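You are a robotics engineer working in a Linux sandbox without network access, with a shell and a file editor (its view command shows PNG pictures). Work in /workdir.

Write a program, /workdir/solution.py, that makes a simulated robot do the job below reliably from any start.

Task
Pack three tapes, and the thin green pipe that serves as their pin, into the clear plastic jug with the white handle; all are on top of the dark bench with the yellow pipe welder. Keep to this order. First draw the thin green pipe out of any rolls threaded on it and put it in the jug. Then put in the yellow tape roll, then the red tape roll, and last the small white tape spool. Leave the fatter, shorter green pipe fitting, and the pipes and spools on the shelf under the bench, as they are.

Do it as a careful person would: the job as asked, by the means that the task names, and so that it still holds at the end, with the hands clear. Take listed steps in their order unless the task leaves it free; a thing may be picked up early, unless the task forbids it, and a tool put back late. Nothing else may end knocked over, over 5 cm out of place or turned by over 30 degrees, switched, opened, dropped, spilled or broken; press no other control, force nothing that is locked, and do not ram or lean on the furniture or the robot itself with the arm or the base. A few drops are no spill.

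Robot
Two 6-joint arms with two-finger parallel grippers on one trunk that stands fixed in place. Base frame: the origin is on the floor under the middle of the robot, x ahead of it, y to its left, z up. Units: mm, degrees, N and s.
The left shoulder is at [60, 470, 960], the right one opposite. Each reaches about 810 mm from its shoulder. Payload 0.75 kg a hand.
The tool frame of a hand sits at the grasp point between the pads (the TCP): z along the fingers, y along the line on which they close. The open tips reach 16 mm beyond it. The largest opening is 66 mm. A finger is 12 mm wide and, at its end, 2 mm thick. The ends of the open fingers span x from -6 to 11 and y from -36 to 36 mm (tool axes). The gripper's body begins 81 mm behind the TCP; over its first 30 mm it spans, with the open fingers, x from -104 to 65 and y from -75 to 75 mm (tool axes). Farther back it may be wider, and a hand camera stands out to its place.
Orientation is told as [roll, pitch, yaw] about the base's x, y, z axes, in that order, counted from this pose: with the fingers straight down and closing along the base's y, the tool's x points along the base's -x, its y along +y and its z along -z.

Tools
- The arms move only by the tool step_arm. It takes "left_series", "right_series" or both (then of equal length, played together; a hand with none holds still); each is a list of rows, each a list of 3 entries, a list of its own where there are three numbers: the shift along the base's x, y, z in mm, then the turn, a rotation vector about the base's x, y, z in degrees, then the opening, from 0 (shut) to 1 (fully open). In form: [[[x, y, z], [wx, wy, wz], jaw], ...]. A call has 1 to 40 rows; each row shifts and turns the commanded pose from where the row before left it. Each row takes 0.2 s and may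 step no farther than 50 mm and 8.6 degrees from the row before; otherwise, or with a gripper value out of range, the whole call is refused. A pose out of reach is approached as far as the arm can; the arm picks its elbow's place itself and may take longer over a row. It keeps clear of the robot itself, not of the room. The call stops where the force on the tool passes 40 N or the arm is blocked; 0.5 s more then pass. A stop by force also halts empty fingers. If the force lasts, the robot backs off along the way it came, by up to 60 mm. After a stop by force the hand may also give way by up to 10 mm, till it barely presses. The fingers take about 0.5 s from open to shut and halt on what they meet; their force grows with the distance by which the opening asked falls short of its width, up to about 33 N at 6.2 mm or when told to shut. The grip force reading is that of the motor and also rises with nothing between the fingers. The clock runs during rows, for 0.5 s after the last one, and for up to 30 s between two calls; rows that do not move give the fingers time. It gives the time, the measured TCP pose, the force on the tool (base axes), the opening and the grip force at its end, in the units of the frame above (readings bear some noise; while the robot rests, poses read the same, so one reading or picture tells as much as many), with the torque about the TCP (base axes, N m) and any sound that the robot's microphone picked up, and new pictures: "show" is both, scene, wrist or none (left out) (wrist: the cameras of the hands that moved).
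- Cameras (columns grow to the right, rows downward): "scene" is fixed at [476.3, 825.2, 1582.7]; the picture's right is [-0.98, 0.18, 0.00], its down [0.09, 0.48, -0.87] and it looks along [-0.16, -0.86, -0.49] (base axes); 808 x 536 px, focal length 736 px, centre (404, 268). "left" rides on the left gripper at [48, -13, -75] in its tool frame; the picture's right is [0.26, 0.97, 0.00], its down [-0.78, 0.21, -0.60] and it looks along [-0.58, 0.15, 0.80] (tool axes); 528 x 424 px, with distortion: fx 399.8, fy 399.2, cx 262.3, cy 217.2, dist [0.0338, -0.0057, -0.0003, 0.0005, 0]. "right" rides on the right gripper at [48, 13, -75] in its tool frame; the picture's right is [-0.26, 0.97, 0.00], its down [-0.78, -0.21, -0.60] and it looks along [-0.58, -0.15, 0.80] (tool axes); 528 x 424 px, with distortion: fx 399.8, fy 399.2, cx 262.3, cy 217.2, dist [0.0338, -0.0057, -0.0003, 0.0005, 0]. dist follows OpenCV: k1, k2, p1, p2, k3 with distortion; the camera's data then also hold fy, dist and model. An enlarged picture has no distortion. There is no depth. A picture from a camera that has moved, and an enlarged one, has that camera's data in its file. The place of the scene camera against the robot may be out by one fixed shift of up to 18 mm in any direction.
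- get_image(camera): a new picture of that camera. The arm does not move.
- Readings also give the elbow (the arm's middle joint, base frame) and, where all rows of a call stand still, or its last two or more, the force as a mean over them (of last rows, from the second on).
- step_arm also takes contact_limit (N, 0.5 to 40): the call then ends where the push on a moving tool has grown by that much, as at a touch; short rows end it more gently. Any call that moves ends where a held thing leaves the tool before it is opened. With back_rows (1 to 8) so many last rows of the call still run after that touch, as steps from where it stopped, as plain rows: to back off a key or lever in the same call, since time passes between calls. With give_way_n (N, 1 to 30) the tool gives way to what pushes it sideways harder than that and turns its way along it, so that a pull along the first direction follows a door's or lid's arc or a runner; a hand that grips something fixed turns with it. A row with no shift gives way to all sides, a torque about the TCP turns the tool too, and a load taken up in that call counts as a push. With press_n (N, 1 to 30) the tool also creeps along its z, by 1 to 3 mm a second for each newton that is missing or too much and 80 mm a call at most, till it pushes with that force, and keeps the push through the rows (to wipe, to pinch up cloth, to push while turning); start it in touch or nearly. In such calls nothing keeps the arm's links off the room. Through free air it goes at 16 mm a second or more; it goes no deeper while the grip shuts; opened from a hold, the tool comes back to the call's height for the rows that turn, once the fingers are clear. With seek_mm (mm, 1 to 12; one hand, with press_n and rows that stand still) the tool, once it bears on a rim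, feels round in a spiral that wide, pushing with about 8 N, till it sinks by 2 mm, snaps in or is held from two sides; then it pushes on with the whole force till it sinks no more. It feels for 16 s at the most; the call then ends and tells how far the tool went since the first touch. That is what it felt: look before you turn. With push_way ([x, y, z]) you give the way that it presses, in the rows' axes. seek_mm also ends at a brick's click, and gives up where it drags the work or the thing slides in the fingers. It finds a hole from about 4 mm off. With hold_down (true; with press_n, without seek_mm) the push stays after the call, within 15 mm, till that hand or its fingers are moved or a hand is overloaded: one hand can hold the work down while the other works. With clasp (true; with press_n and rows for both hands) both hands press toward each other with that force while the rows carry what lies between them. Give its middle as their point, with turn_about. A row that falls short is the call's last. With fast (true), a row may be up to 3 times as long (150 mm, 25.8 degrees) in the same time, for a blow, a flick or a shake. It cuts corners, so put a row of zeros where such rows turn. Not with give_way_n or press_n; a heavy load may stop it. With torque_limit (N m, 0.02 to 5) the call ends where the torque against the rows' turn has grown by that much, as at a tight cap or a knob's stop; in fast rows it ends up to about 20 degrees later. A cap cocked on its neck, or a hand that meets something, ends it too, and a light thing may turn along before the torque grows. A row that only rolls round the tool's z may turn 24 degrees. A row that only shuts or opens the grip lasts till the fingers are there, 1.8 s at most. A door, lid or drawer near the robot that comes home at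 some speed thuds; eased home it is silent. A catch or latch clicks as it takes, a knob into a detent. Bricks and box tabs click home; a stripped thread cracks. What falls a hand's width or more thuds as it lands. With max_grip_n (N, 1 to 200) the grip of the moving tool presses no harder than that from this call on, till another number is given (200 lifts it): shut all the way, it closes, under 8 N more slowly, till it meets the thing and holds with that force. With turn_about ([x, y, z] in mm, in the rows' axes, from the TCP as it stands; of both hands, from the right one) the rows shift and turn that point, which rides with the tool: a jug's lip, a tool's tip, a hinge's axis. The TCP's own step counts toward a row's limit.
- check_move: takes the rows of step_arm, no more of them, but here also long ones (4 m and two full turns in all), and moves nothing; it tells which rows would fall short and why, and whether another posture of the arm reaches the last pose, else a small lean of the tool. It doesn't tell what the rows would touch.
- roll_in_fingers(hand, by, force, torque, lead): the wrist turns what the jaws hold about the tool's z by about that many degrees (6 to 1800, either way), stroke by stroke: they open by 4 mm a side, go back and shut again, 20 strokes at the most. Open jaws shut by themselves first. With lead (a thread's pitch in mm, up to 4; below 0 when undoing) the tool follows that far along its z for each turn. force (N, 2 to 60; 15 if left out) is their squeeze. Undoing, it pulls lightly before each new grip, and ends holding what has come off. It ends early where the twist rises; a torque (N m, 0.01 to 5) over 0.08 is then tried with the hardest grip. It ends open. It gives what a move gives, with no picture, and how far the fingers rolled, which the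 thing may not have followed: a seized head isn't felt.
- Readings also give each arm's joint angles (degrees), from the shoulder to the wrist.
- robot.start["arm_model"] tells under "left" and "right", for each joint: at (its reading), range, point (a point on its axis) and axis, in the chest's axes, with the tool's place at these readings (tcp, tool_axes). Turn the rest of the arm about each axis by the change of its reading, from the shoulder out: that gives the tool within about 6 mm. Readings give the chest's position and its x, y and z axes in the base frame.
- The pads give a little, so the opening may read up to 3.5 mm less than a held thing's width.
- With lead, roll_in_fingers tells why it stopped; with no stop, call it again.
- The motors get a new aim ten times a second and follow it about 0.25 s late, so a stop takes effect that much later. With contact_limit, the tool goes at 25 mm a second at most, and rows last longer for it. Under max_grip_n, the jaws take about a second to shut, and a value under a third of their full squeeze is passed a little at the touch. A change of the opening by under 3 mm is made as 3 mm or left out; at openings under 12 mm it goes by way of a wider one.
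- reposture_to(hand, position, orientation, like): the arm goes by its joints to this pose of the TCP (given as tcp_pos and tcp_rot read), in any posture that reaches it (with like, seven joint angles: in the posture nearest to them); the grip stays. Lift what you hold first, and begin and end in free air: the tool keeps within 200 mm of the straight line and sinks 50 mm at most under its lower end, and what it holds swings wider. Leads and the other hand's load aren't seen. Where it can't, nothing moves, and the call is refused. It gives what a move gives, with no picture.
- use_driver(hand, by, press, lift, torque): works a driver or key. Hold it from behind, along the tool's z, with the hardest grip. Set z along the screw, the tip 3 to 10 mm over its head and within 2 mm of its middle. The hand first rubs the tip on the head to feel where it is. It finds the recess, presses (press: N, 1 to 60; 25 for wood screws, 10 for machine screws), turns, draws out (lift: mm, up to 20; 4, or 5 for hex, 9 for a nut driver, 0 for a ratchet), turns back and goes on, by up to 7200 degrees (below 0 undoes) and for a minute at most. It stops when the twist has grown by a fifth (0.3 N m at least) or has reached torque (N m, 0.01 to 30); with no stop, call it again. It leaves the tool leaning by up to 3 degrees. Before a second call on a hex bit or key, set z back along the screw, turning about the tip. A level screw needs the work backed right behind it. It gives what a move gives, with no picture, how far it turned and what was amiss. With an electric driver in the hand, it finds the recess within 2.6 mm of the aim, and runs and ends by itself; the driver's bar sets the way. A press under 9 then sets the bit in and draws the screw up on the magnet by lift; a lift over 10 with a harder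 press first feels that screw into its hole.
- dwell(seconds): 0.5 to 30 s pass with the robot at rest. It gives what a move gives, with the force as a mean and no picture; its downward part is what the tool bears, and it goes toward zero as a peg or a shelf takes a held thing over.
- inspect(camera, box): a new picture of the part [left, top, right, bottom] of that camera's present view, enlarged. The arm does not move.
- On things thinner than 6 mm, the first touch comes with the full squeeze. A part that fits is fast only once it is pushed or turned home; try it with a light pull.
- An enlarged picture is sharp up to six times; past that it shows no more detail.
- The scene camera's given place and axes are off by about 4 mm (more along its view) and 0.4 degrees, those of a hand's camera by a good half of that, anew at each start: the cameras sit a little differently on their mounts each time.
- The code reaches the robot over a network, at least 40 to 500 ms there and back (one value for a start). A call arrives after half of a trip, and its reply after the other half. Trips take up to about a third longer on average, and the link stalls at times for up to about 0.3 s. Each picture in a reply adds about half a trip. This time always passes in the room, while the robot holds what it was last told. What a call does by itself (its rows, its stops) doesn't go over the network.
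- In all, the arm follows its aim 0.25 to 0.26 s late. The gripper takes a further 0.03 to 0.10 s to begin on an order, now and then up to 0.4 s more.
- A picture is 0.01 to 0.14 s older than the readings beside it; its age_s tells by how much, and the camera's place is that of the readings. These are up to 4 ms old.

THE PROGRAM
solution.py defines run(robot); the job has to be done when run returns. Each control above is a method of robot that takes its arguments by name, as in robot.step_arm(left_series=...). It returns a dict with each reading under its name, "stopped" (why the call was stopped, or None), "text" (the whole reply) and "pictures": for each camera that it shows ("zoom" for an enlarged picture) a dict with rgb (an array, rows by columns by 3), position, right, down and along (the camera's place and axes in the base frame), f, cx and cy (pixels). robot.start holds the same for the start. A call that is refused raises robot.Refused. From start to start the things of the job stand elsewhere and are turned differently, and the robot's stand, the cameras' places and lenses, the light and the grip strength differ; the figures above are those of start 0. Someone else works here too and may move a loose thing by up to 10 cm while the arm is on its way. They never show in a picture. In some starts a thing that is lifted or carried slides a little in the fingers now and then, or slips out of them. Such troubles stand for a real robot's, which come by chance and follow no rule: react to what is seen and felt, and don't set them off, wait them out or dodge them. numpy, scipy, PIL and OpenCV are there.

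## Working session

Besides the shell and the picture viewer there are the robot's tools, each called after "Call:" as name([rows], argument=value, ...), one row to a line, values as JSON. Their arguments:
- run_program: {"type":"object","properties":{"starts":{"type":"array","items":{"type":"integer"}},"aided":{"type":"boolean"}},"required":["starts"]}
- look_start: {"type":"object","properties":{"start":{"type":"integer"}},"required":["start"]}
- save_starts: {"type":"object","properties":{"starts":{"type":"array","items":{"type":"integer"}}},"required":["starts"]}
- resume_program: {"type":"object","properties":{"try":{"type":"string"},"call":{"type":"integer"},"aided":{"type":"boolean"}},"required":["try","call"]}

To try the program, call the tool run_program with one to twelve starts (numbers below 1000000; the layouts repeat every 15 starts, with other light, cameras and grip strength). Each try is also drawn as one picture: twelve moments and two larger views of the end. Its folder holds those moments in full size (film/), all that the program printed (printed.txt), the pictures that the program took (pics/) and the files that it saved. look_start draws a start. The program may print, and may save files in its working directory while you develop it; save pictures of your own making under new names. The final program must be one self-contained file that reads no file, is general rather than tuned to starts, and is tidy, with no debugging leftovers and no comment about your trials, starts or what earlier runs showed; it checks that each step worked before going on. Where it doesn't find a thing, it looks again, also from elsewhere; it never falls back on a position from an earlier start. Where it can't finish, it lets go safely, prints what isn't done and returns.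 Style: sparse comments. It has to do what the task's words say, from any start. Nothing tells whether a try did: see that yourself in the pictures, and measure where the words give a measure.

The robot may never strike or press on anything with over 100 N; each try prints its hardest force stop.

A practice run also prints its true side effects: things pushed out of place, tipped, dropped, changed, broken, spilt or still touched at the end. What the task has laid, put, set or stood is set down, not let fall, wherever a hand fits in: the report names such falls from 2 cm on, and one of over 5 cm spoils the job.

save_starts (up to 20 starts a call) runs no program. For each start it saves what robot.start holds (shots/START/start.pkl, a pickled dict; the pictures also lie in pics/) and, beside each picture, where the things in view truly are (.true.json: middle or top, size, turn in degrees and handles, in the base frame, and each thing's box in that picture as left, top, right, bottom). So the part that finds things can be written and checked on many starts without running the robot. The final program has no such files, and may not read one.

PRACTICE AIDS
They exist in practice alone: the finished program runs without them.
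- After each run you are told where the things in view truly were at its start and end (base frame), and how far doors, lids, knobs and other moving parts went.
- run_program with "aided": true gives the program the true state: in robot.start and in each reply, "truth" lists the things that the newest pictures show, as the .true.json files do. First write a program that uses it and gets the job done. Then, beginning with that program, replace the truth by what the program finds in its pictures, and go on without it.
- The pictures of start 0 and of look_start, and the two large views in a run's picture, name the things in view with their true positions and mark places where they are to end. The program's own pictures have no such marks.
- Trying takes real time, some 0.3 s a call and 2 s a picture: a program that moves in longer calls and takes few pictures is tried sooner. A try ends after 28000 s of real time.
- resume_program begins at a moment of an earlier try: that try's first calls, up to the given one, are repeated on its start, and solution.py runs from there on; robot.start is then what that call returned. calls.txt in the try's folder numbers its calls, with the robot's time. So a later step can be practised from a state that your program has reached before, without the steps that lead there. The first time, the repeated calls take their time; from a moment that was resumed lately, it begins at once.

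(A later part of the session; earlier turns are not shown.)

```bash
cd /workdir; ls; wc -l src/* stub/*; cat build.sh; cat src/a_base.py src/b_shapes.py
```

```text
an.py
an2.py
build.sh
col.py
dat.py
dev.py
ev.py
exp1.py
exp2.py
exp3.py
exp4.py
exp5.py
lib0.py
mont.py
ov.py
ov2.py
pics
runs
shots
solution.py
src
start0
stub
t1.py
t2.py
t3.py
tmp
topv.py
tp.py
z_dev.py
   74 src/a_base.py
  111 src/b_shapes.py
  120 src/c_view.py
  183 src/e_arm.py
  119 src/f_plan.py
  205 src/g_job.py
   54 stub/d_world.py
  866 total
#!/bin/bash
cd /workdir
python3 - "$@" <<'P'
import sys,glob
files=sorted(glob.glob('src/[a-z]_*.py'))
if 'stub' in sys.argv: files=sorted([f for f in files if '/d_' not in f]+['stub/d_world.py'],key=lambda f:f.split('/')[1])
text='\n\n\n'.join(open(f).read().strip('\n') for f in files)+'\n'
if 'final' not in sys.argv: text+=open('z_dev.py').read()
open('solution.py','w').write(text)
compile(text,'solution.py','exec')
P
import cv2
import numpy as np
from scipy.spatial.transform import Rotation

ORDER = ("pipe", "yellow", "red", "white")
UP = np.array([0.0, 0.0, 1.0])
FINGERS_DOWN = np.diag([-1.0, 1.0, -1.0])


class Setback(Exception):
    """A step did not work; the job looks again and retries."""


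def unit(v):
    v = np.asarray(v, float)
    return v / np.maximum(np.linalg.norm(v, axis=-1, keepdims=True), 1e-9)


def dot(a, b):
    return (a * b).sum(-1)


def rotation(vector):
    return Rotation.from_rotvec(vector, degrees=True).as_matrix()


def turn_of(R):
    return Rotation.from_matrix(R).as_rotvec(degrees=True)


def level(degrees):
    a = np.radians(degrees)
    return np.stack([np.cos(a), np.sin(a), np.zeros_like(a)], -1)


def heading_of(v):
    return np.degrees(np.arctan2(v[..., 1], v[..., 0]))


def frame_along(z):
    z = unit(z)
    x = unit(np.cross(np.where(abs(z[..., 1:2]) < 0.9, [0, 1, 0], [1, 0, 0]), z))
    return np.stack([x, np.cross(z, x), z], -1)


def ramp(x, zero, one):
    return np.clip((x - zero) / (one - zero), 0, 1)


def grid(*axes):
    return [a.ravel() for a in np.meshgrid(*axes, indexing="ij")]


def length(v):
    return np.linalg.norm(v, axis=-1)


def angle_between(a, b):
    return np.degrees(np.arccos(np.clip(dot(unit(a), unit(b)), -1, 1)))


def over(x, start, scale):
    """A cost that sets in where x passes start, in the direction of scale."""
    return np.maximum((x - start) / scale, 0) ** 2


def hand_axes(heading, tilt, spin=0):
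    """Tool axes with the fingers leaning from straight down toward a heading."""
    angles = np.stack(np.broadcast_arrays(heading, -np.asarray(tilt), spin), -1)
    return Rotation.from_euler("ZYZ", angles, degrees=True).as_matrix() @ FINGERS_DOWN


def placed(points, p, R):
    return p[..., None, :] + points @ np.swapaxes(R, -1, -2)
def cylinder_distance(q, radius, hole, height):
    r = np.hypot(q[..., 0], q[..., 1])
    a, b = np.maximum(r - radius, hole - r), abs(q[..., 2]) - height / 2
    return np.hypot(np.maximum(a, 0), np.maximum(b, 0)) + np.minimum(np.maximum(a, b), 0)


def box_points(box, step):
    q = np.stack(grid(*(np.linspace(lo, hi, int((hi - lo) / step) + 2) for lo, hi in box.T)), -1)
    return q[((q == box[0]) | (q == box[1])).any(1)]


def circle(radius, z, step):
    n = max(8, int(2 * np.pi * radius / step))
    out = level(np.arange(n) * 360 / n)
    return radius * out + z * UP, np.cross(UP, out), out, 2 * np.pi * radius / n


def side_lines(eye, low, high, height, step):
    n = max(2, int(height / step))
    t = np.tile((np.arange(n) + 0.5) / n, 2)
    radius = low + (high - low) * (eye[:, 2] / height + 0.5)
    cosine = radius / np.maximum(np.hypot(eye[:, 0], eye[:, 1]), 1e-6)
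    half = np.degrees(np.arccos(np.clip(cosine, -1, 1)))
    out = level(heading_of(eye)[:, None] + half[:, None] * np.repeat([-1, 1], n))
    q = (low + (high - low) * t)[:, None] * out + (t[:, None] - 0.5) * height * UP
    return q, unit((high - low) * out + height * UP), out, height / n * (cosine < 1)[:, None]


def join(eye, parts, clear_parts):
    """Outline points, their outward normals across the view, their lengths, and which are of clear plastic."""
    points, normals, lengths, clear = [], [], [], []
    for k, (q, along, out, ds) in enumerate(parts):
        across = np.cross(along, unit(eye[:, None] - q))
        points.append(np.broadcast_to(q, across.shape))
        normals.append(unit(across) * np.sign(dot(across, out))[..., None])
        lengths.append(ds * length(across))
        clear.append(np.full(across.shape[1], k < clear_parts))
    return np.hstack(points), np.hstack(normals), np.hstack(lengths), np.hstack(clear)


class Ring:
    """A roll, spool or pipe: a hollow cylinder about its own z."""

    def __init__(self, colour, radius, hole, height, core=None):
        self.colour, self.radius, self.hole, self.height, self.core = colour, radius, hole, height, core
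        self.points = np.vstack([circle(radius, z, 12)[0] for z in np.linspace(-0.5, 0.5, int(height / 20) + 2) * height])

    def distance(self, q):
        return cylinder_distance(q, self.radius, self.hole, self.height)

    def outline(self, eye, step):
        parts = [side_lines(eye, self.radius, self.radius, self.height, step)]
        for end in (-1, 1):
            q, along, out, ds = circle(self.radius, end * self.height / 2, step)
            cap = end * eye[:, None, 2] > self.height / 2
            wall = dot(out, eye[:, None] - q) > 0
            parts.append((q, along, out + end * UP, ds * (cap != wall)))
        if self.core:
            q, along, out, ds = circle(self.core, 0, step)
            face = np.sign(eye[:, None, 2:]) * self.height / 2 * UP
            facing = (abs(eye[:, 2:]) - self.height / 2) / length(eye)[:, None]
            parts.append((q + face, along, -out, ds * ramp(facing, 0.1, 0.3)))
        return join(eye, parts, 0)


class Jug:
    """A clear, slightly conical beaker with a white handle toward its own x."""

    colour, radius, foot, height, wall, floor, tube = "white", 58.4, 51.0, 150.0, 2.0, 4.0, 6.0
    handle = np.array([[58, 0, 53.8], [83, 0, 53.8], [90, 0, 51], [93, 0, 43], [93, 0, -25],
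                       [90, 0, -33], [83, 0, -36.2], [55, 0, -36.2]], float)
    points = np.vstack([circle(radius, height / 2, 20)[0], circle(foot, -height / 2, 20)[0], handle])

    def distance(self, q):
        lo, hi = self.handle.min(0) - self.tube, self.handle.max(0) + self.tube
        grip = length(q - np.clip(q, [0, lo[1], -self.height / 2], hi))
        return np.minimum(cylinder_distance(q, self.radius, -self.radius, self.height), grip)

    def lowest(self, off_axis, margin):
        """How far over its foot a point can be let down, this far from the axis."""
        wall = (off_axis + margin + self.wall - self.foot) / (self.radius - self.foot) * self.height
        return np.clip(wall, self.floor, self.height + margin)

    def outline(self, eye, step):
        body = [side_lines(eye, self.foot, self.radius, self.height, step),
                circle(self.radius, self.height / 2, step)]
        q, along, out, ds = circle(self.foot, -self.height / 2, step)
        body.append((q, along, out, ds * (dot(out, eye[:, None] - q) > 0)))
        lengths = np.r_[0, np.cumsum(length(np.diff(self.handle, axis=0)))]
        s = np.arange(step / 4, lengths[-1], step / 2)
        line = np.stack([np.interp(s, lengths, c) for c in self.handle.T], -1)
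        along = unit(np.gradient(line, axis=0))
        out = unit(np.cross(along, eye[:, None] - line))
        return join(eye, body + [(line + k * self.tube * out, along, k * out, step / 2) for k in (-1, 1)], len(body))


SHAPES = {"pipe": Ring("green", 9.9, 6.5, 110), "yellow": Ring("yellow", 31, 16, 19, 20.3),
          "red": Ring("red", 31, 16, 19, 20.3), "white": Ring("white", 28, 10, 16.5, 12.5), "jug": Jug()}

# A finger's cross-sections in tool axes: z, least x, greatest x, inner and outer face beyond half the opening.
FINGER = np.array([[16, -2, 9, 0, 2], [0, -6.5, 12, 0.5, 9], [-20, -14, 17, 2.5, 17],
                   [-45, -25, 27, 5, 26], [-55, -26, 28, 6, 27], [-73, -19, 19, 6, 27]], float)
# The right hand's rail, cameras, motor and wrist as boxes in tool axes.
HAND = np.array([[[-22, -75, -96], [22, 75, -73]], [[20, -1, -100], [66, 27, -70]], [[-115, -22, -134], [-20, 22, -92]],
                 [[-38, -38, -135], [32, 38, -96]], [[-32, -34, -225], [32, 34, -135]]], float)


def finger_points(opening, sign, heights, across=2):
    z, u, v = grid(heights, np.linspace(0, 1, across), [0, 1])
    x0, x1, inner, outer = (np.interp(-z, -FINGER[:, 0], c) for c in FINGER.T[1:])
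    return np.stack([x0 + u * (x1 - x0), sign * (opening / 2 + inner + v * (outer - inner)), z], -1)
```

```bash
cd /workdir; cat src/c_view.py; cat src/e_arm.py
```

```text
class View:
    """One picture with its colour maps. Poses given to it are in the frame of the readings."""

    def __init__(self, picture):
        rgb = picture["rgb"].astype(np.float32)
        self.f, self.centre = picture["f"], np.array([picture["cx"], picture["cy"]], float)
        if picture.get("dist") is not None:
            K = np.array([[self.f, 0, picture["cx"]], [0, picture["fy"], picture["cy"]], [0, 0, 1]])
            square = K.copy()
            square[1, 1] = self.f
            maps = cv2.initUndistortRectifyMap(K, np.array(picture["dist"]), None, square, rgb.shape[1::-1], cv2.CV_32FC1)
            rgb = cv2.remap(rgb, *maps, cv2.INTER_LINEAR, borderMode=cv2.BORDER_REPLICATE)
        self.eye = np.array(picture["position"], float)
        self.axes = Rotation.from_matrix(np.transpose([picture[k] for k in ("right", "down", "along")])).as_matrix()
        self.rgb = cv2.GaussianBlur(rgb, (0, 0), 0.8)
        hue, sat, val = cv2.split(cv2.cvtColor(self.rgb / 255, cv2.COLOR_RGB2HSV))
        vivid = ramp(val, 0.05, 0.12)
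        self.colour = {
            "yellow": ramp(hue, 31, 41) * ramp(hue, 85, 70) * ramp(sat, 0.33, 0.52) * vivid,
            "red": ramp(abs((hue + 178) % 360 - 180), 18, 10) * ramp(sat, 0.42, 0.62) * vivid,
            "green": ramp(hue, 85, 108) * ramp(hue, 180, 163) * ramp(sat, 0.19, 0.35) * vivid,
            "white": np.log(self.rgb.min(2) + 12) / 0.5}
        self.pale = ramp(sat, 0.42, 0.3)
        self.light = np.log(self.rgb.mean(2) + 25)
        self.open = np.zeros(hue.shape, np.float32)
        self.open[2:-2, 2:-2] = 1

    def project(self, points):
        q = (points - self.eye) @ self.axes
        return self.centre + self.f * q[..., :2] / np.maximum(q[..., 2:], 1)

    def ray(self, uv):
        q = (np.asarray(uv, float) - self.centre) / self.f
        return np.concatenate([q, np.ones_like(q[..., :1])], -1) @ self.axes.T

    def pixel(self, point):
        return max((point - self.eye) @ self.axes[:, 2], 20) / self.f

    def cover(self, points):
        hull = cv2.convexHull(np.clip(self.project(points), -9000, 9000).astype(np.int32))
        cv2.fillConvexPoly(self.open, hull, 0)

    def sample(self, image, points):
        uv = self.project(points).astype(np.float32)
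        flat = np.resize(uv, (-(-uv.size // 2048), 1024, 2))
        values = cv2.remap(image, flat, None, cv2.INTER_LINEAR)
        return values.reshape(-1, *image.shape[2:])[:uv.size // 2].reshape(uv.shape[:-1] + image.shape[2:])

    def colour_step(self, colour, inner, outer):
        step = self.sample(self.colour[colour], inner) - self.sample(self.colour[colour], outer)
        return np.clip(step, 0, 1) * (self.sample(self.pale, inner) if colour == "white" else 1)

    def outline(self, shape, p, R, step):
        q, n, length, clear = shape.outline(np.einsum("nji,nj->ni", R, self.eye - p), step)
        back = R.transpose(0, 2, 1)
        return p[:, None] + q @ back, n @ back, length, clear

    def scores(self, shape, p, R, gap):
        """How well each of many rough poses matches the picture."""
        scores = []
        for k in range(0, len(p), 2000):
            q, n, length, clear = self.outline(shape, p[k:k + 2000], R[k:k + 2000], 9)
            q, n, length = q[:, ~clear], n[:, ~clear], length[:, ~clear]
            seen = length * self.sample(self.open, q + gap * n) * self.sample(self.open, q - gap * n)
            hits = seen * self.colour_step(shape.colour, q - gap * n, q + gap * n)
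            scores.append(hits.sum(1) / (0.6 * seen.sum(1) + 0.4 * length.sum(1) + 1e-6))
        return np.concatenate(scores)

    def edges(self, shape, p, R, span, others):
        """Edge strength along the normals of a shape's outline."""
        pixel = self.pixel(p)
        q, n, length, clear = self.outline(shape, p[None], R[None], max(2.5, 2 * pixel))
        keep = length[0] > 0
        q, n, length, clear = q[0, keep], n[0, keep], length[0, keep], clear[keep]
        hidden = np.zeros(len(q), bool)
        sight = q[:, None] + unit(self.eye - q)[:, None] * np.arange(3, 130, 3.0)[:, None]
        for other, centre, axes in others:
            hidden |= other.distance((sight - centre) @ axes).min(1) < -0.7
        stride = max(0.35 * pixel, span / 40)
        t = np.arange(-np.ceil(span / stride), np.ceil(span / stride) + 1) * stride
        at = q[:, None] + t[:, None] * n[:, None]
        near, far = max(0.8 * pixel, stride) * n[:, None], max(2 * pixel, 0.9) * n[:, None]
        slope = np.linalg.norm(self.sample(self.rgb, at + near) - self.sample(self.rgb, at - near), axis=-1)
        strength = self.colour_step(shape.colour, at - far, at + far) * ramp(slope, 2, 10)
        if clear.any():
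            faint = abs(self.sample(self.light, at + near) - self.sample(self.light, at - near))
            slope[clear] = faint[clear]
            strength[clear] = 0.6 * ramp(faint[clear], 0.008, 0.05)
        peak = np.zeros(slope.shape, bool)
        peak[:, 1:-1] = (slope[:, 1:-1] > slope[:, :-2]) & (slope[:, 1:-1] >= slope[:, 2:])
        free = self.sample(self.open, at + far) * self.sample(self.open, at - far)
        seen = length * ~hidden * free[:, len(t) // 2]
        return q, n, t, strength * peak * free, seen, length, clear

    def fit(self, shape, p, R, others=(), sway=4.0, span=6.0):
        """Refines a pose on the picture's edges; sway is the doubt about its tilt in degrees."""
        start, R0, pixel = p, R, self.pixel(p)
        doubt = np.diag(1 / np.square([40, 40, 40, sway, sway, 30]))
        for width in np.geomspace(max(span, 4 * pixel), max(1.5, 2.5 * pixel), 4):
            q, n, t, strength, seen, length, clear = self.edges(shape, p, R, width, others)
            J = np.hstack([n, np.radians(np.cross(q - p, n))])
            own = np.kron(np.eye(2), R)
            prior, pull = own @ doubt @ own.T, np.r_[start - p, turn_of(R0 @ R.T)]
            change = np.zeros(6)
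            for sigma in np.geomspace(width / 1.5, width / 4, 6):
                like = strength ** 2 * np.exp(-0.5 * ((t - (J @ change)[:, None]) / sigma) ** 2)
                mass = like.sum(1)
                weight = seen / 10 * mass / (mass + 0.15) / (0.25 + 0.25 * pixel ** 2)
                information = J.T @ (weight[:, None] * J)
                change = np.linalg.solve(information + prior, J.T @ (weight * (like @ t) / (mass + 1e-9)) + prior @ pull)
            p, R = p + change[:3], rotation(change[3:]) @ R
        hit = (strength * (abs(t - (J @ change)[:, None]) < max(0.8, 1.2 * pixel))).max(1, initial=0)
        match = [(hit * seen)[part].sum() / (seen[part].sum() + 1e-6) for part in (~clear, clear)]
        shown = [seen[part].sum() / (length[part].sum() + 1e-6) for part in (~clear, clear)]
        return Sighting(p, R, information, match, shown)


class Sighting:
    def __init__(self, p, R, information, match, shown):
        self.p, self.R, self.information, self.match, self.shown = p, R, information, match, shown
def crowding(gap):
    return np.where(gap > 4, over(gap, 30, -11), np.inf)


class Arm:
    """Geometry and motion of one arm. Poses are true ones, as far as the pictures have told them."""

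    UPPER, FORE, HAND, REACH = 305.9, 300.0, 199.7, 590.0
    # How far a command has to lead the waist, shoulder and elbow before they move, in degrees.
    STICTION = np.array([0.15, 1.0, 0.6])

    def __init__(self, world, side):
        sign = 1 if side == "left" else -1
        self.world, self.side, self.shoulder = world, side, np.array([60.0, 470 * sign, 960])
        self.boxes = np.sort(HAND * [1, -sign, 1], axis=1)
        self.body = np.vstack([box_points(box, step) for box, step in zip(self.boxes, (15, 15, 24, 28, 36))])
        self.jaw, self.load = self.read("gripper_width"), {}
        self.home, self.slack = self.reading(), np.zeros(3)

    def read(self, key):
        return np.array(self.world.reply[f"{self.side}_{key}"], float)

    def reading(self):
        return self.read("tcp_pos"), Rotation.from_euler("xyz", self.read("tcp_rot"), degrees=True).as_matrix() @ FINGERS_DOWN

    def pose(self):
        (p, R), (shift, turn) = self.reading(), self.world.pose[self.side]
        return p + shift, turn @ R

    def points(self, opening):
        """The load and the fingertips, then the rest of the hand, in tool axes."""
        fingers = [np.vstack([finger_points(opening, sign, heights, 3) for sign in (-1, 1)])
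                   for heights in ([16, 6, -6, -20], [-33, -45, -55, -68])]
        load = [placed(SHAPES[name].points, *pose) for name, pose in self.load.items()]
        return np.vstack(load + fingers[:1]), np.vstack([fingers[1], self.body])

    def joints(self, p, R):
        wrist = p - self.HAND * R[..., 2]
        span, way = length(wrist - self.shoulder)[..., None], unit(wrist - self.shoulder)
        along = (span ** 2 + self.UPPER ** 2 - self.FORE ** 2) / (2 * span)
        rise = np.sqrt(np.maximum(self.UPPER ** 2 - along ** 2, 0))
        return self.shoulder + along * way + rise * unit(UP - way[..., 2:] * way), wrist

    def forearm(self, p, R):
        elbow, wrist = self.joints(p, R)
        return wrist[..., None, :] + np.linspace(0, 1, 9)[:, None] * (elbow - wrist)[..., None, :]

    def distance(self, points, p, R):
        """From points to the body of this hand at a pose, and to its forearm."""
        q = (points - p) @ R
        base = np.array([[-26, -self.jaw / 2 - 27, -73], [28, self.jaw / 2 + 27, -35]])
        gap = np.min([length(q - np.clip(q, *box)) for box in (base, *self.boxes)], 0)
        elbow, wrist = self.joints(p, R)
        along = np.clip((points - wrist) @ (elbow - wrist) / self.FORE ** 2, 0, 1)
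        return np.minimum(gap, length(points - wrist - along[..., None] * (elbow - wrist)) - 40)

    def easy_axes(self, p):
        return hand_axes(heading_of(p - self.shoulder), 30)

    def strain(self, p, R):
        elbow, wrist = self.joints(p, R)
        span, bend = length(wrist - self.shoulder), angle_between(wrist - elbow, R[..., 2])
        twist = length(turn_of(R @ np.swapaxes(self.easy_axes(p), -1, -2)))
        cost = over(span, 545, 35) + over(bend, 25, -10) + over(bend, 105, 10) + over(twist, 0, 80)
        return np.where((span < self.REACH) & (span > 220) & (bend > 12) & (bend < 121) & (twist < 110), cost, np.inf)

    def clearance(self, p, R, opening, brush=(), ignore=()):
        """The least gap at each pose. Fingertips and load may brush what is named in brush."""
        tips, rest = self.points(opening)
        points = np.concatenate([placed(np.vstack([tips, rest]), p, R), self.forearm(p, R)], 1)
        thickness = np.r_[np.zeros(len(tips) + len(rest)), np.full(9, 32)]
        gap = np.full(len(p), 60.0)
        for name, distance in self.world.obstacles(self):
            if name not in ignore:
                first = len(tips) if name in brush else 0
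                gap = np.minimum(gap, (distance(points[:, first:]) - thickness[first:]).min(1))
        return gap

    def rate(self, p, R, opening, brush=(), ignore=()):
        """The cost of each pose; infinite where it is out of reach or too close to something."""
        cost = self.strain(p, R)
        able = np.flatnonzero(np.isfinite(cost))
        for k in range(0, len(able), 500):
            part = able[k:k + 500]
            gap = self.clearance(p[part], R[part], opening, brush, ignore)
            cost[part] += crowding(gap)
        return cost

    def within_reach(self, p, R):
        """Leans the hand outward where the wrist would be too far from the shoulder."""
        span, way = length(p - self.shoulder), unit(p - self.shoulder)
        cosine = (span ** 2 + self.HAND ** 2 - (self.REACH + 2) ** 2) / (2 * span * self.HAND)
        excess = np.maximum(angle_between(R[:, :, 2], way) - np.degrees(np.arccos(np.clip(cosine, -1, 1))), 0)
        return rotation(excess[:, None] * unit(np.cross(R[:, :, 2], way))) @ R

    def line(self, start, end, stride):
        (p0, R0), (p1, R1) = start, end
        easy = self.easy_axes((p0 + p1) / 2)
        a, b = turn_of(R0 @ easy.T), turn_of(R1 @ easy.T)
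        count = int(max(length(p1 - p0) / stride, length(b - a) / 6)) + 1
        s = np.arange(1, count + 1)[:, None] / count
        p = p0 + s * (p1 - p0)
        return p, self.within_reach(p, rotation(a + s * (b - a)) @ easy)

    def route(self, p, R, brush=()):
        """The best of the ways that rise, cross and come down."""
        start, goal = self.pose(), (p, R)
        ends = self.clearance(np.array([start[0], p]), np.array([start[1], R]), self.jaw, brush)
        top = self.world.bench + 340
        best, least = None, np.inf
        for first, last in sorted(zip(*grid(*[[0, 30, 70, 120, 180, 250]] * 2)), key=sum):
            if first + last >= least or (first and start[0][2] + first > top) or (last and p[2] + last > top):
                continue
            stops = [start] + [(start[0] + first * UP, start[1])] * bool(first) + [(p + last * UP, R)] * bool(last) + [goal]
            legs = [self.line(a, b, 22) for a, b in zip(stops, stops[1:])]
            way = [np.concatenate(part) for part in zip(*legs)]
            gap = self.clearance(*way, self.jaw, brush)
            wanted = np.minimum(32, np.minimum(ends[0] + 0.3 * length((way[0] - start[0])[:, :2]),
                                               ends[1] + 0.3 * length((way[0] - p)[:, :2])))
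            cost = first + last + 30 * over(wanted - gap, 0, 4).sum()
            if gap.min() > min(ends.min(), 8) - 3 and cost < least:
                best, least = way, cost
        if best is None:
            raise Setback(f"the {self.side} hand has no free way")
        return best

    def rows(self, p, R):
        """Rows along poses, with the lead that takes up each joint's stiction where it turns round."""
        start = self.pose()
        p, R = np.vstack([start[0], p]), np.concatenate([start[1][None], R])
        elbow, wrist = self.joints(p, R)
        upper = angle_between(elbow - self.shoulder, UP) * np.sign(dot(elbow - self.shoulder, (wrist - self.shoulder) * [1, 1, 0]))
        angles = np.stack([heading_of(wrist - self.shoulder), upper, angle_between(wrist - elbow, UP) - upper], -1)
        slack, anchor = [self.slack], angles[0]
        for now in angles[1:]:
            moved = abs(now - anchor) > 0.15
            slack.append(np.where(moved, np.sign(now - anchor) * self.STICTION, slack[-1]))
            anchor = np.where(moved, now, anchor)
        self.slack = slack[-1]
        across = unit(np.cross(UP, wrist - self.shoulder))
        for lead, axis, pivot in zip(np.transpose(slack)[::-1], (across, across, UP), (elbow, self.shoulder, self.shoulder)):
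            turn = rotation(lead[:, None] * axis)
            p, R = pivot + np.einsum("nij,nj->ni", turn, p - pivot), turn @ R
        rows = []
        for shift, turn in zip(np.diff(p, axis=0), turn_of(R[1:] @ R[:-1].transpose(0, 2, 1)) @ self.world.pose[self.side][1]):
            count = int(max(length(shift) / 45, length(turn) / 8)) + 1
            rows += [self.row(shift / count, turn / count)] * count
        return rows

    def row(self, shift=(0, 0, 0), turn=(0, 0, 0)):
        return [[float(v) for v in shift], [float(v) for v in turn], float(np.clip(self.jaw / 66, 0, 1))]

    def send(self, rows, **options):
        for k in range(0, len(rows), 40):
            stopped = self.world.call("step_arm", **{self.side + "_series": rows[k:k + 40]}, **options)["stopped"]
            if self.load and self.read("gripper_width") < 5:
                raise Setback(f"the {self.side} hand lost what it held")
            if stopped:
                self.slack = np.zeros(3)
                raise Setback(f"the {self.side} arm was stopped: {stopped}")

    def glide(self, p, R, stride=10):
        self.send(self.rows(*self.line(self.pose(), (p, R), stride)))

    def settle(self, p, R, tolerance=2.5, tries=4):
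        """The joints are soft and stick, so what is left over is commanded again."""
        for _ in range(tries):
            now, axes = self.pose()
            if length(p - now) < tolerance and length(turn_of(R @ axes.T)) < 3:
                break
            self.glide(p, R)

    def travel(self, p, R, brush=()):
        self.send(self.rows(*self.route(p, R, brush)))
        self.settle(p, R, 6, 2)

    def rise(self, height):
        p, R = self.pose()
        self.glide(p + height * UP, R)

    def grip(self, opening):
        self.jaw = opening
        self.send([self.row()] * 2)
```

```bash
cd /workdir; cat src/f_plan.py; cat src/g_job.py; cat stub/d_world.py; cat src/z_dev.py
```

```text
class Poses:
    """Hand poses to choose from, with the opening they need and a cost for their own kind."""

    def __init__(self, p, R, opening, cost):
        self.p, self.R, self.opening, self.cost = p, R, opening, cost

    def rated(self, arm, brush, ignore=()):
        return self.cost + arm.rate(self.p, self.R, self.opening, brush, ignore)

    def shifted(self, shifts):
        p = (shifts[:, None] + self.p).reshape(-1, 3)
        return Poses(p, np.tile(self.R, (len(shifts), 1, 1)), self.opening, np.tile(self.cost, len(shifts)))


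def upward(R):
    """Axes for a ring whose z points up rather than down and whose x runs downhill."""
    z = R[:, 2] * (1 if R[2, 2] >= 0 else -1)
    x = unit(np.cross(np.cross(UP, z), z)) if z[2] < 0.9999 else np.array([1.0, 0, 0])
    return np.stack([x, np.cross(z, x), z], -1)


def grasps(world, name):
    """The pipe is taken across near an end, a roll by its wall, the spool across, and either by its faces when on edge."""
    shape, (centre, axes) = SHAPES[name], world.pose[name]
    axes = upward(axes)
    middle, headings = (shape.radius + shape.hole) / 2, np.arange(0, 360, 15)
    if name == "pipe":
        lying = axes[2, 2] < 0.8
        heading, tilt, end, spin = grid(headings, [25, 35, 45, 60, 75, 90] if lying else [15, 25, 35, 45, 55],
                                        [-1, 1] if lying else [1], [0, 180] if lying else [0])
        R = hand_axes(heading, np.where(end > 0, tilt, 180 - tilt), spin)
        at, opening, cost = end[:, None] * (shape.height / 2 - 15) * UP, 44, ((tilt - 42) / 18) ** 2
    elif axes[2, 2] < 0.6:
        heading, spin = grid(headings, [-90, 90])
        R = hand_axes(heading, 90, spin)
        at, opening, cost = -(middle - 4) * level(heading), shape.height + 26, 0 * heading
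    elif shape.radius > 29:
        heading, tilt, side = grid(headings, [0, 10, 20, 30, 40], [-1, 1])
        R = hand_axes(heading, tilt)
        at, opening, cost = side[:, None] * middle * R[:, :, 1] + (shape.height / 2 - 6.5) * UP, 38, over(tilt, 15, 14)
    else:
        heading, tilt = grid(headings, [0, 10, 20, 30, 40, 50])
        R = hand_axes(heading, tilt)
        at, opening, cost = np.zeros((len(R), 3)) + UP, 66, over(tilt, 15, 20)
    p, R = centre + (at - R @ [3.3, 0, 9]) @ axes.T, axes @ R
    tips = np.vstack([finger_points(opening, sign, [16]) for sign in (-1, 1)])
    low = np.maximum(world.bench + 2 - placed(tips, p, R)[..., 2].min(1), 0)
    cost = cost + over(low, 1, 2) + over(angle_between(R[:, :, 2], -UP), 50, 8)
    return Poses(p + low[:, None] * UP, R, opening, np.where(low < 7, cost, np.inf))


def forks(world, name):
    """The open fingertips lie on a roll, one on either side of the pipe."""
    heading, tilt = grid(np.arange(0, 360, 7.5), [50, 58, 66, 74])
    R = hand_axes(heading, tilt)
    top = world.pose[name][0] + SHAPES[name].height / 2 * UP
    top[:2] = (2 * top[:2] + world.pose["pipe"][0][:2]) / 3
    return Poses(top - R @ [9, 0, 13], R, 44, over(tilt, 66, -14))


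def teamwork(puller, holder, roll, shifts):
    """For each shift of the stack and each fork pose: the cost of holding so while the other hand pulls."""
    world = puller.world
    fork, pull = forks(world, roll), grasps(world, "pipe")
    alone = [poses.shifted(shifts).rated(arm, ("bench",), ORDER + ("arm",)).reshape(len(shifts), -1)
             for arm, poses in ((holder, fork), (puller, pull))]
    able = np.isfinite(alone[1]).any(0)
    points = placed(np.vstack(puller.points(pull.opening)), pull.p[able], pull.R[able])
    cost = np.full(alone[0].shape, np.inf)
    for k in np.flatnonzero(np.isfinite(alone[0]).any(0) & able.any()):
        gap = holder.distance(points, fork.p[k], fork.R[k]).min(1) - 10
        cost[:, k] = alone[0][:, k] + (alone[1][:, able] + crowding(gap)).min(1)
    return cost


def hand_hold(arm, p, R, pose):
    return R.T @ (pose[0] - p), R.T @ pose[1]


def release(arm, name, hold, opening):
    """The pose that lets a held thing farthest down into the jug, and its cost. The pipe goes in aslant, so that
    it does not stay standing and catch a roll."""
    jug, shape = SHAPES["jug"], SHAPES[name]
    foot = arm.world.pose["jug"][0] - jug.height / 2 * UP
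    heading, tilt, spin = grid(heading_of(foot - arm.shoulder) + np.arange(-40, 41, 20), np.arange(0, 81, 5),
                               np.arange(-75, 76, 25) if name == "pipe" else [0])
    R = hand_axes(heading, tilt, spin)
    R = R[np.isfinite(arm.strain(np.tile(foot + 120 * UP - 25 * unit(foot - arm.shoulder), (len(R), 1)), R))]
    offsets = np.stack(grid(*[np.arange(-24, 25, 6.0)] * 2, [0]), -1)
    offsets = offsets[length(offsets) < 25]
    hand = np.vstack([finger_points(opening, sign, np.arange(16, -74, -8.0), 3) for sign in (-1, 1)] + [arm.body[arm.body[:, 2] > -135]])
    best = np.inf, None, None
    for axes in R:
        thing, parts = placed(shape.points, *hold) @ axes.T, hand @ axes.T
        p = offsets - axes @ hold[0] * [1, 1, 0]
        needs = [jug.lowest(length((p[:, None] + q)[..., :2]), margin) - q[:, 2] for q, margin in ((thing, 7), (parts, 9))]
        p[:, 2] = np.hstack(needs).max(1)
        inside = length((p[:, None] + thing)[..., :2]).max(1) < jug.radius - jug.wall - 9
        cost = (p[:, 2] + thing[:, 2].min() - jug.floor) / 25 + arm.strain(foot + p, np.tile(axes, (len(p), 1, 1)))
        if name == "pipe":
            axis = upward(axes @ hold[1])[:, 2]
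            base, way = (offsets - shape.height / 2 * axis)[:, :2], unit(axis[:2])
            run = np.sqrt(np.maximum((base @ way) ** 2 + jug.foot ** 2 - dot(base, base), 0)) - base @ way
            cost += over(run, 82, -8) + over(angle_between(axis, UP), 30, -5)
        cost = np.where(inside, cost + over(length(offsets), 0, 40), np.inf)
        if cost.min() < best[0]:
            best = cost.min(), foot + p[cost.argmin()], axes
    return best


def lookouts(arm, target, turn=0, distance=330):
    """Poses from which the hand's camera sees a point between its open fingers."""
    swing, slope, away = grid(np.arange(-75, 76, 15), [15, 25, 35, 45, 55], distance + np.array([-50, 0, 60]))
    heading = heading_of(target - arm.shoulder) + swing
    R = hand_axes(heading, slope - 29)
    ray = np.sin(np.radians(slope))[:, None] * level(heading) - np.cos(np.radians(slope))[:, None] * UP
    p = target - away[:, None] * ray - R @ [48, 0, -75]
    cost = ((swing - turn) / 25) ** 2 + ((slope - 42) / 15) ** 2 + ((away - distance) / 60) ** 2
    return Poses(p, R, 66, cost + over(p[:, 2], arm.world.bench + 280, 20) + over(p[:, 2], arm.world.bench + 200, -25))
class Job:
    def __init__(self, robot):
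        self.world = World(robot)
        self.packed = []

    def at(self, name):
        return self.world.pose[name][0]

    def threaded(self):
        """The rolls on the pipe, from the top one down."""
        p, R = self.world.pose["pipe"]
        offsets = {name: (self.at(name) - p) @ R for name in ORDER[1:] if name in self.world.pose}
        names = [name for name, q in offsets.items() if length(q[:2]) < 18 and abs(q[2]) < 60]
        return sorted(names, key=lambda name: -self.at(name)[2])

    def best(self, arm, poses, brush=()):
        cost = poses.rated(arm, brush)
        if not np.isfinite(cost.min()):
            raise Setback(f"the {arm.side} hand finds no pose that is free and within reach")
        return poses.p[cost.argmin()], poses.R[cost.argmin()]

    def watch(self, arm, target, turn=0):
        arm.jaw = 66
        arm.travel(*self.best(arm, lookouts(arm, target, turn)))

    def approach(self, arm, name, choices):
        """Brings the hand to one of the poses at a thing, in a straight line and by the hand's own camera."""
        brush = ("bench",) + ORDER
        for _ in range(4):
            poses, planned = choices(), self.at(name)
            p, R = self.best(arm, poses, brush)
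            arm.jaw = poses.opening
            backs = unit(np.array([[0.3], [0.8], [2], [9]]) * UP - R[:, 2])
            views = Poses(p + 52 * backs, np.tile(R, (4, 1, 1)), arm.jaw, np.arange(4.0) / 2)
            back = (self.best(arm, views, brush)[0] - p) / 52
            arm.travel(p + 52 * back, R)
            if name in self.world.look(arm.side, list(SHAPES)) and length(self.at(name) - planned) < 12:
                break
        else:
            raise Setback(f"the {name} one is not where it was seen")
        offset = p - planned
        arm.settle(self.at(name) + offset + 24 * back, R, 2.5, 3)
        self.world.look(arm.side, [name])
        p = self.at(name) + offset
        arm.glide(p + 11 * back, R, 6)
        arm.settle(p, R, 2.5, 2)
        return p, R

    def pick(self, arm, name, riders=()):
        p, R = self.approach(arm, name, lambda: grasps(self.world, name))
        arm.grip(0)
        if arm.read("gripper_width") < 8:
            raise Setback(f"the fingers missed the {name} one")
        arm.load = {n: hand_hold(arm, p, R, self.world.pose[n]) for n in (name, *riders)}

    def let_go(self, arm, opening):
        p, R = arm.pose()
        for name, (offset, axes) in arm.load.items():
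            self.world.pose[name] = p + R @ offset, R @ axes
        arm.load = {}
        arm.grip(opening)

    def arrangement(self):
        """Chooses the packing arm, and where the stack is to stand so that both hands can work on it."""
        world, here, rolls = self.world, self.at("pipe"), self.threaded()
        shifts = np.vstack([np.zeros(3), (world.spots() - here) * [1, 1, 0]])
        way = here + np.linspace(0, 1, 12)[:, None, None] * shifts
        jug = world.pose["jug"]
        gaps = SHAPES["jug"].distance((way - jug[0]) @ jug[1])
        shifts = shifts[gaps.min(0) > min(50, gaps[0, 0] - 1)]
        options = []
        for packer in world.arms.values():
            cost = np.where(length(shifts) > 0, 3 + length(shifts) / 100, 0)
            cost += 5 * release(packer, "yellow", (np.array([0, 23.5, 12]), np.eye(3)), 24)[0]
            cost += teamwork(packer, world.other(packer), rolls[0], shifts).min(1)
            for name in (rolls[0], rolls[-1]):
                cost += grasps(world, name).shifted(shifts).rated(packer, ("bench",), ORDER + ("arm",)).reshape(len(shifts), -1).min(1)
            options.append((cost.min(), packer, shifts[cost.argmin()]))
        cost, packer, shift = min(options, key=lambda option: option[0])
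        if not np.isfinite(cost):
            raise Setback("there is no place where both hands reach the pipe")
        return packer, shift

    def shift(self, name, shift, riders=()):
        """Lifts a thing a little and sets it down elsewhere on the bench."""
        world, shifts = self.world, np.array([np.zeros(3), shift])
        poses = grasps(world, name)
        costs = {arm: poses.shifted(shifts).rated(arm, ("bench",), ORDER + ("arm",)).reshape(2, -1).sum(0) for arm in world.arms.values()}
        arm = min(costs, key=lambda arm: costs[arm].min())
        self.pick(arm, name, riders) if False else None
        goal = self.at(name) + shift
        p, R = self.approach(arm, name, lambda: self.both(arm, grasps(world, name), goal - self.at(name)))
        arm.grip(0)
        arm.load = {n: hand_hold(arm, p, R, self.world.pose[n]) for n in (name, *riders)}
        end = p + (goal - self.at(name)) * [1, 1, 0]
        arm.settle(p + 16 * UP, R, 4, 3)
        arm.travel(end + 16 * UP, R, ("bench",))
        arm.glide(end + 6 * UP, R, 5)
        arm.settle(end - 2 * UP, R, 2.5, 3)
        self.let_go(arm, poses.opening)
        arm.settle(end + 40 * UP, R, 8, 2)

    def both(self, arm, poses, shift):
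        poses.cost = poses.shifted(shift[None]).rated(arm, ("bench",), ORDER + ("arm",))
        return poses

    def draw_pipe(self, puller, holder):
        top = self.threaded()[0]

        def choices():
            poses = forks(self.world, top)
            poses.cost = teamwork(puller, holder, top, np.zeros((1, 3)))[0]
            return poses

        p, R = self.approach(holder, top, choices)
        pressed = 6
        holder.send([holder.row((0, 0, -3))] * 2)
        self.pick(puller, "pipe")
        (start, axes), rest = puller.pose(), holder.pose()[0]
        for _ in range(40):
            drift, lifted = puller.pose()[0] - start, holder.pose()[0][2] - rest[2]
            if drift[2] - lifted > 18:
                break
            if lifted > 1:
                pressed += 6
                holder.send([holder.row((0, 0, -6))])
            if lifted < 3:
                puller.glide(puller.pose()[0] + 6 * UP - 0.6 * drift * [1, 1, 0], puller.pose()[1])
        puller.glide(start + 55 * UP, axes, 8)
        puller.glide(start + 100 * UP, axes, 10)
        self.world.look(holder.side, [])
        holder.glide(holder.pose()[0] + (pressed + 15) * UP, R, 5)
        holder.settle(p + 25 * UP, R, 8, 2)
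        holder.glide(p + 25 * UP - 60 * R[:, 2], R, 15)
        self.world.look(holder.side, list(ORDER[1:]))
        self.watch(holder, self.at("jug"))

    def put_in_jug(self, arm, name):
        opening = min(float(arm.read("gripper_width")) + 10, 66)
        for _ in range(4):
            planned = self.at("jug")
            cost, p, R = release(arm, name, arm.load[name], opening)
            if p is None:
                raise Setback(f"the {arm.side} hand cannot reach the jug")
            tips = arm.points(opening)[0]
            lowest = tips[(tips @ R[2]).argmin()]
            lift = max(self.world.bench + SHAPES["jug"].height + 25 - (p + R @ lowest)[2], 0) * UP
            axes = arm.within_reach((p + lift)[None], R[None])[0]
            above = p + lift + (R - axes) @ lowest
            arm.travel(above, axes)
            self.world.look(arm.side, ["jug"])
            self.world.look(self.world.other(arm).side, ["jug"])
            if length(self.at("jug") - planned) < 12:
                break
        moved = self.at("jug") - planned
        p, above = p + moved, above + moved
        arm.settle(above, axes, 3, 2)
        way = arm.line((above, axes), (p, R), 38)
        for pose in zip(*way):
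            arm.glide(*pose, 13)
        arm.settle(p, R, 4, 1)
        self.world.look(arm.side, [])
        self.world.look("scene", [])
        self.let_go(arm, opening)
        arm.send([arm.row()] * 2)
        arm.glide(p + 35 * UP, R)
        arm.settle(p + 60 * UP, arm.within_reach((p + 60 * UP)[None], R[None])[0], 10, 1)
        self.world.look(arm.side, list(SHAPES))

    def run(self):
        world = self.world
        for arm in world.arms.values():
            self.watch(arm, self.at("jug" if arm.side == "left" else "pipe"))
            world.look(arm.side, list(SHAPES))
        packer, shift = self.arrangement()
        if shift.any():
            self.shift("pipe", shift, self.threaded())
            for arm in world.arms.values():
                self.watch(arm, self.at("pipe")) if arm.pose()[0][2] < 1030 else None
            world.look("right", list(SHAPES))
        for name in ORDER:
            for attempt in range(2):
                try:
                    if name == "pipe" and self.threaded():
                        self.draw_pipe(packer, world.other(packer))
                    else:
                        self.pick(packer, name)
                        packer.rise(30)
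                    self.put_in_jug(packer, name)
                    break
                except Setback:
                    world.look("scene", list(SHAPES))
                    for arm in world.arms.values():
                        arm.load = {}
                        arm.grip(44)
                        arm.rise(50)
                    for arm in world.arms.values():
                        self.watch(arm, self.at(name))
                        world.look(arm.side, list(SHAPES))
        self.watch(packer, self.at("jug"))
        world.look(packer.side, list(SHAPES))


def run(robot):
    Job(robot).run()
class World:
    def __init__(self, robot):
        self.robot, self.reply = robot, robot.start
        self.pose = {k: (np.zeros(3), np.eye(3)) for k in ("left", "right", "scene")}
        self.arms = {side: Arm(self, side) for side in ("left", "right")}
        self.bench = 860
        self.take_truth(SHAPES)
        self.pose.setdefault("white", (self.pose["pipe"][0] - [0, 0, 47], np.eye(3)))
        self.edge = self.pose["pipe"][0][0] - 90

    def call(self, tool, **options):
        reply = getattr(self.robot, tool)(**options)
        self.reply = {**self.reply, **reply}
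        return reply

    def take_truth(self, names):
        T = truth(self.reply)
        for n in names:
            if n in T: self.pose[n] = T[n]
        return [n for n in names if n in T]

    def look(self, camera, names):
        self.call("get_image", camera=camera)
        return self.take_truth(names)

    def held(self):
        return [n for a in self.arms.values() for n in a.load]

    def obstacles(self, arm):
        yield "bench", lambda q: q[..., 2] - self.bench
        for name, shape in SHAPES.items():
            if name in self.pose and name not in self.held():
                yield name, lambda q, shape=shape, at=self.pose[name]: shape.distance((q - at[0]) @ at[1])
        other = self.other(arm)
        yield "arm", lambda q: other.distance(q, *other.pose()) - 8

    def other(self, arm):
        return self.arms["left" if arm.side == "right" else "right"]

    def spots(self):
        return np.stack(grid(self.edge + np.arange(45, 95, 15.0), np.arange(-260, 200, 15.0), [0]), -1)


def truth(rep):
    o = {}
    for t in rep.get("truth", []):
        c = np.array(t["centre"], float)
        if t["name"] == "plastic jug": o["jug"] = (c - 22 * level(t["yaw"]), rotation([0, 0, t["yaw"]]))
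        R = rotation([0, 0, t.get("yaw", 0)]) @ rotation([0, t.get("tilt", 0) if t.get("tilt", 0) > 10 else 0, 0])
        if t["name"] == "short water pipe": o["pipe"] = (c, R)
        if t["name"] == "insulating tape": o["red" if "yellow" in o else "yellow"] = (c + [0, 0, .4], R)
        if t["name"] == "thread tape": o["white"] = (c, R)
    if "red" not in o: o.pop("yellow", None)
    return ocat: src/z_dev.py: No such file or directory
```

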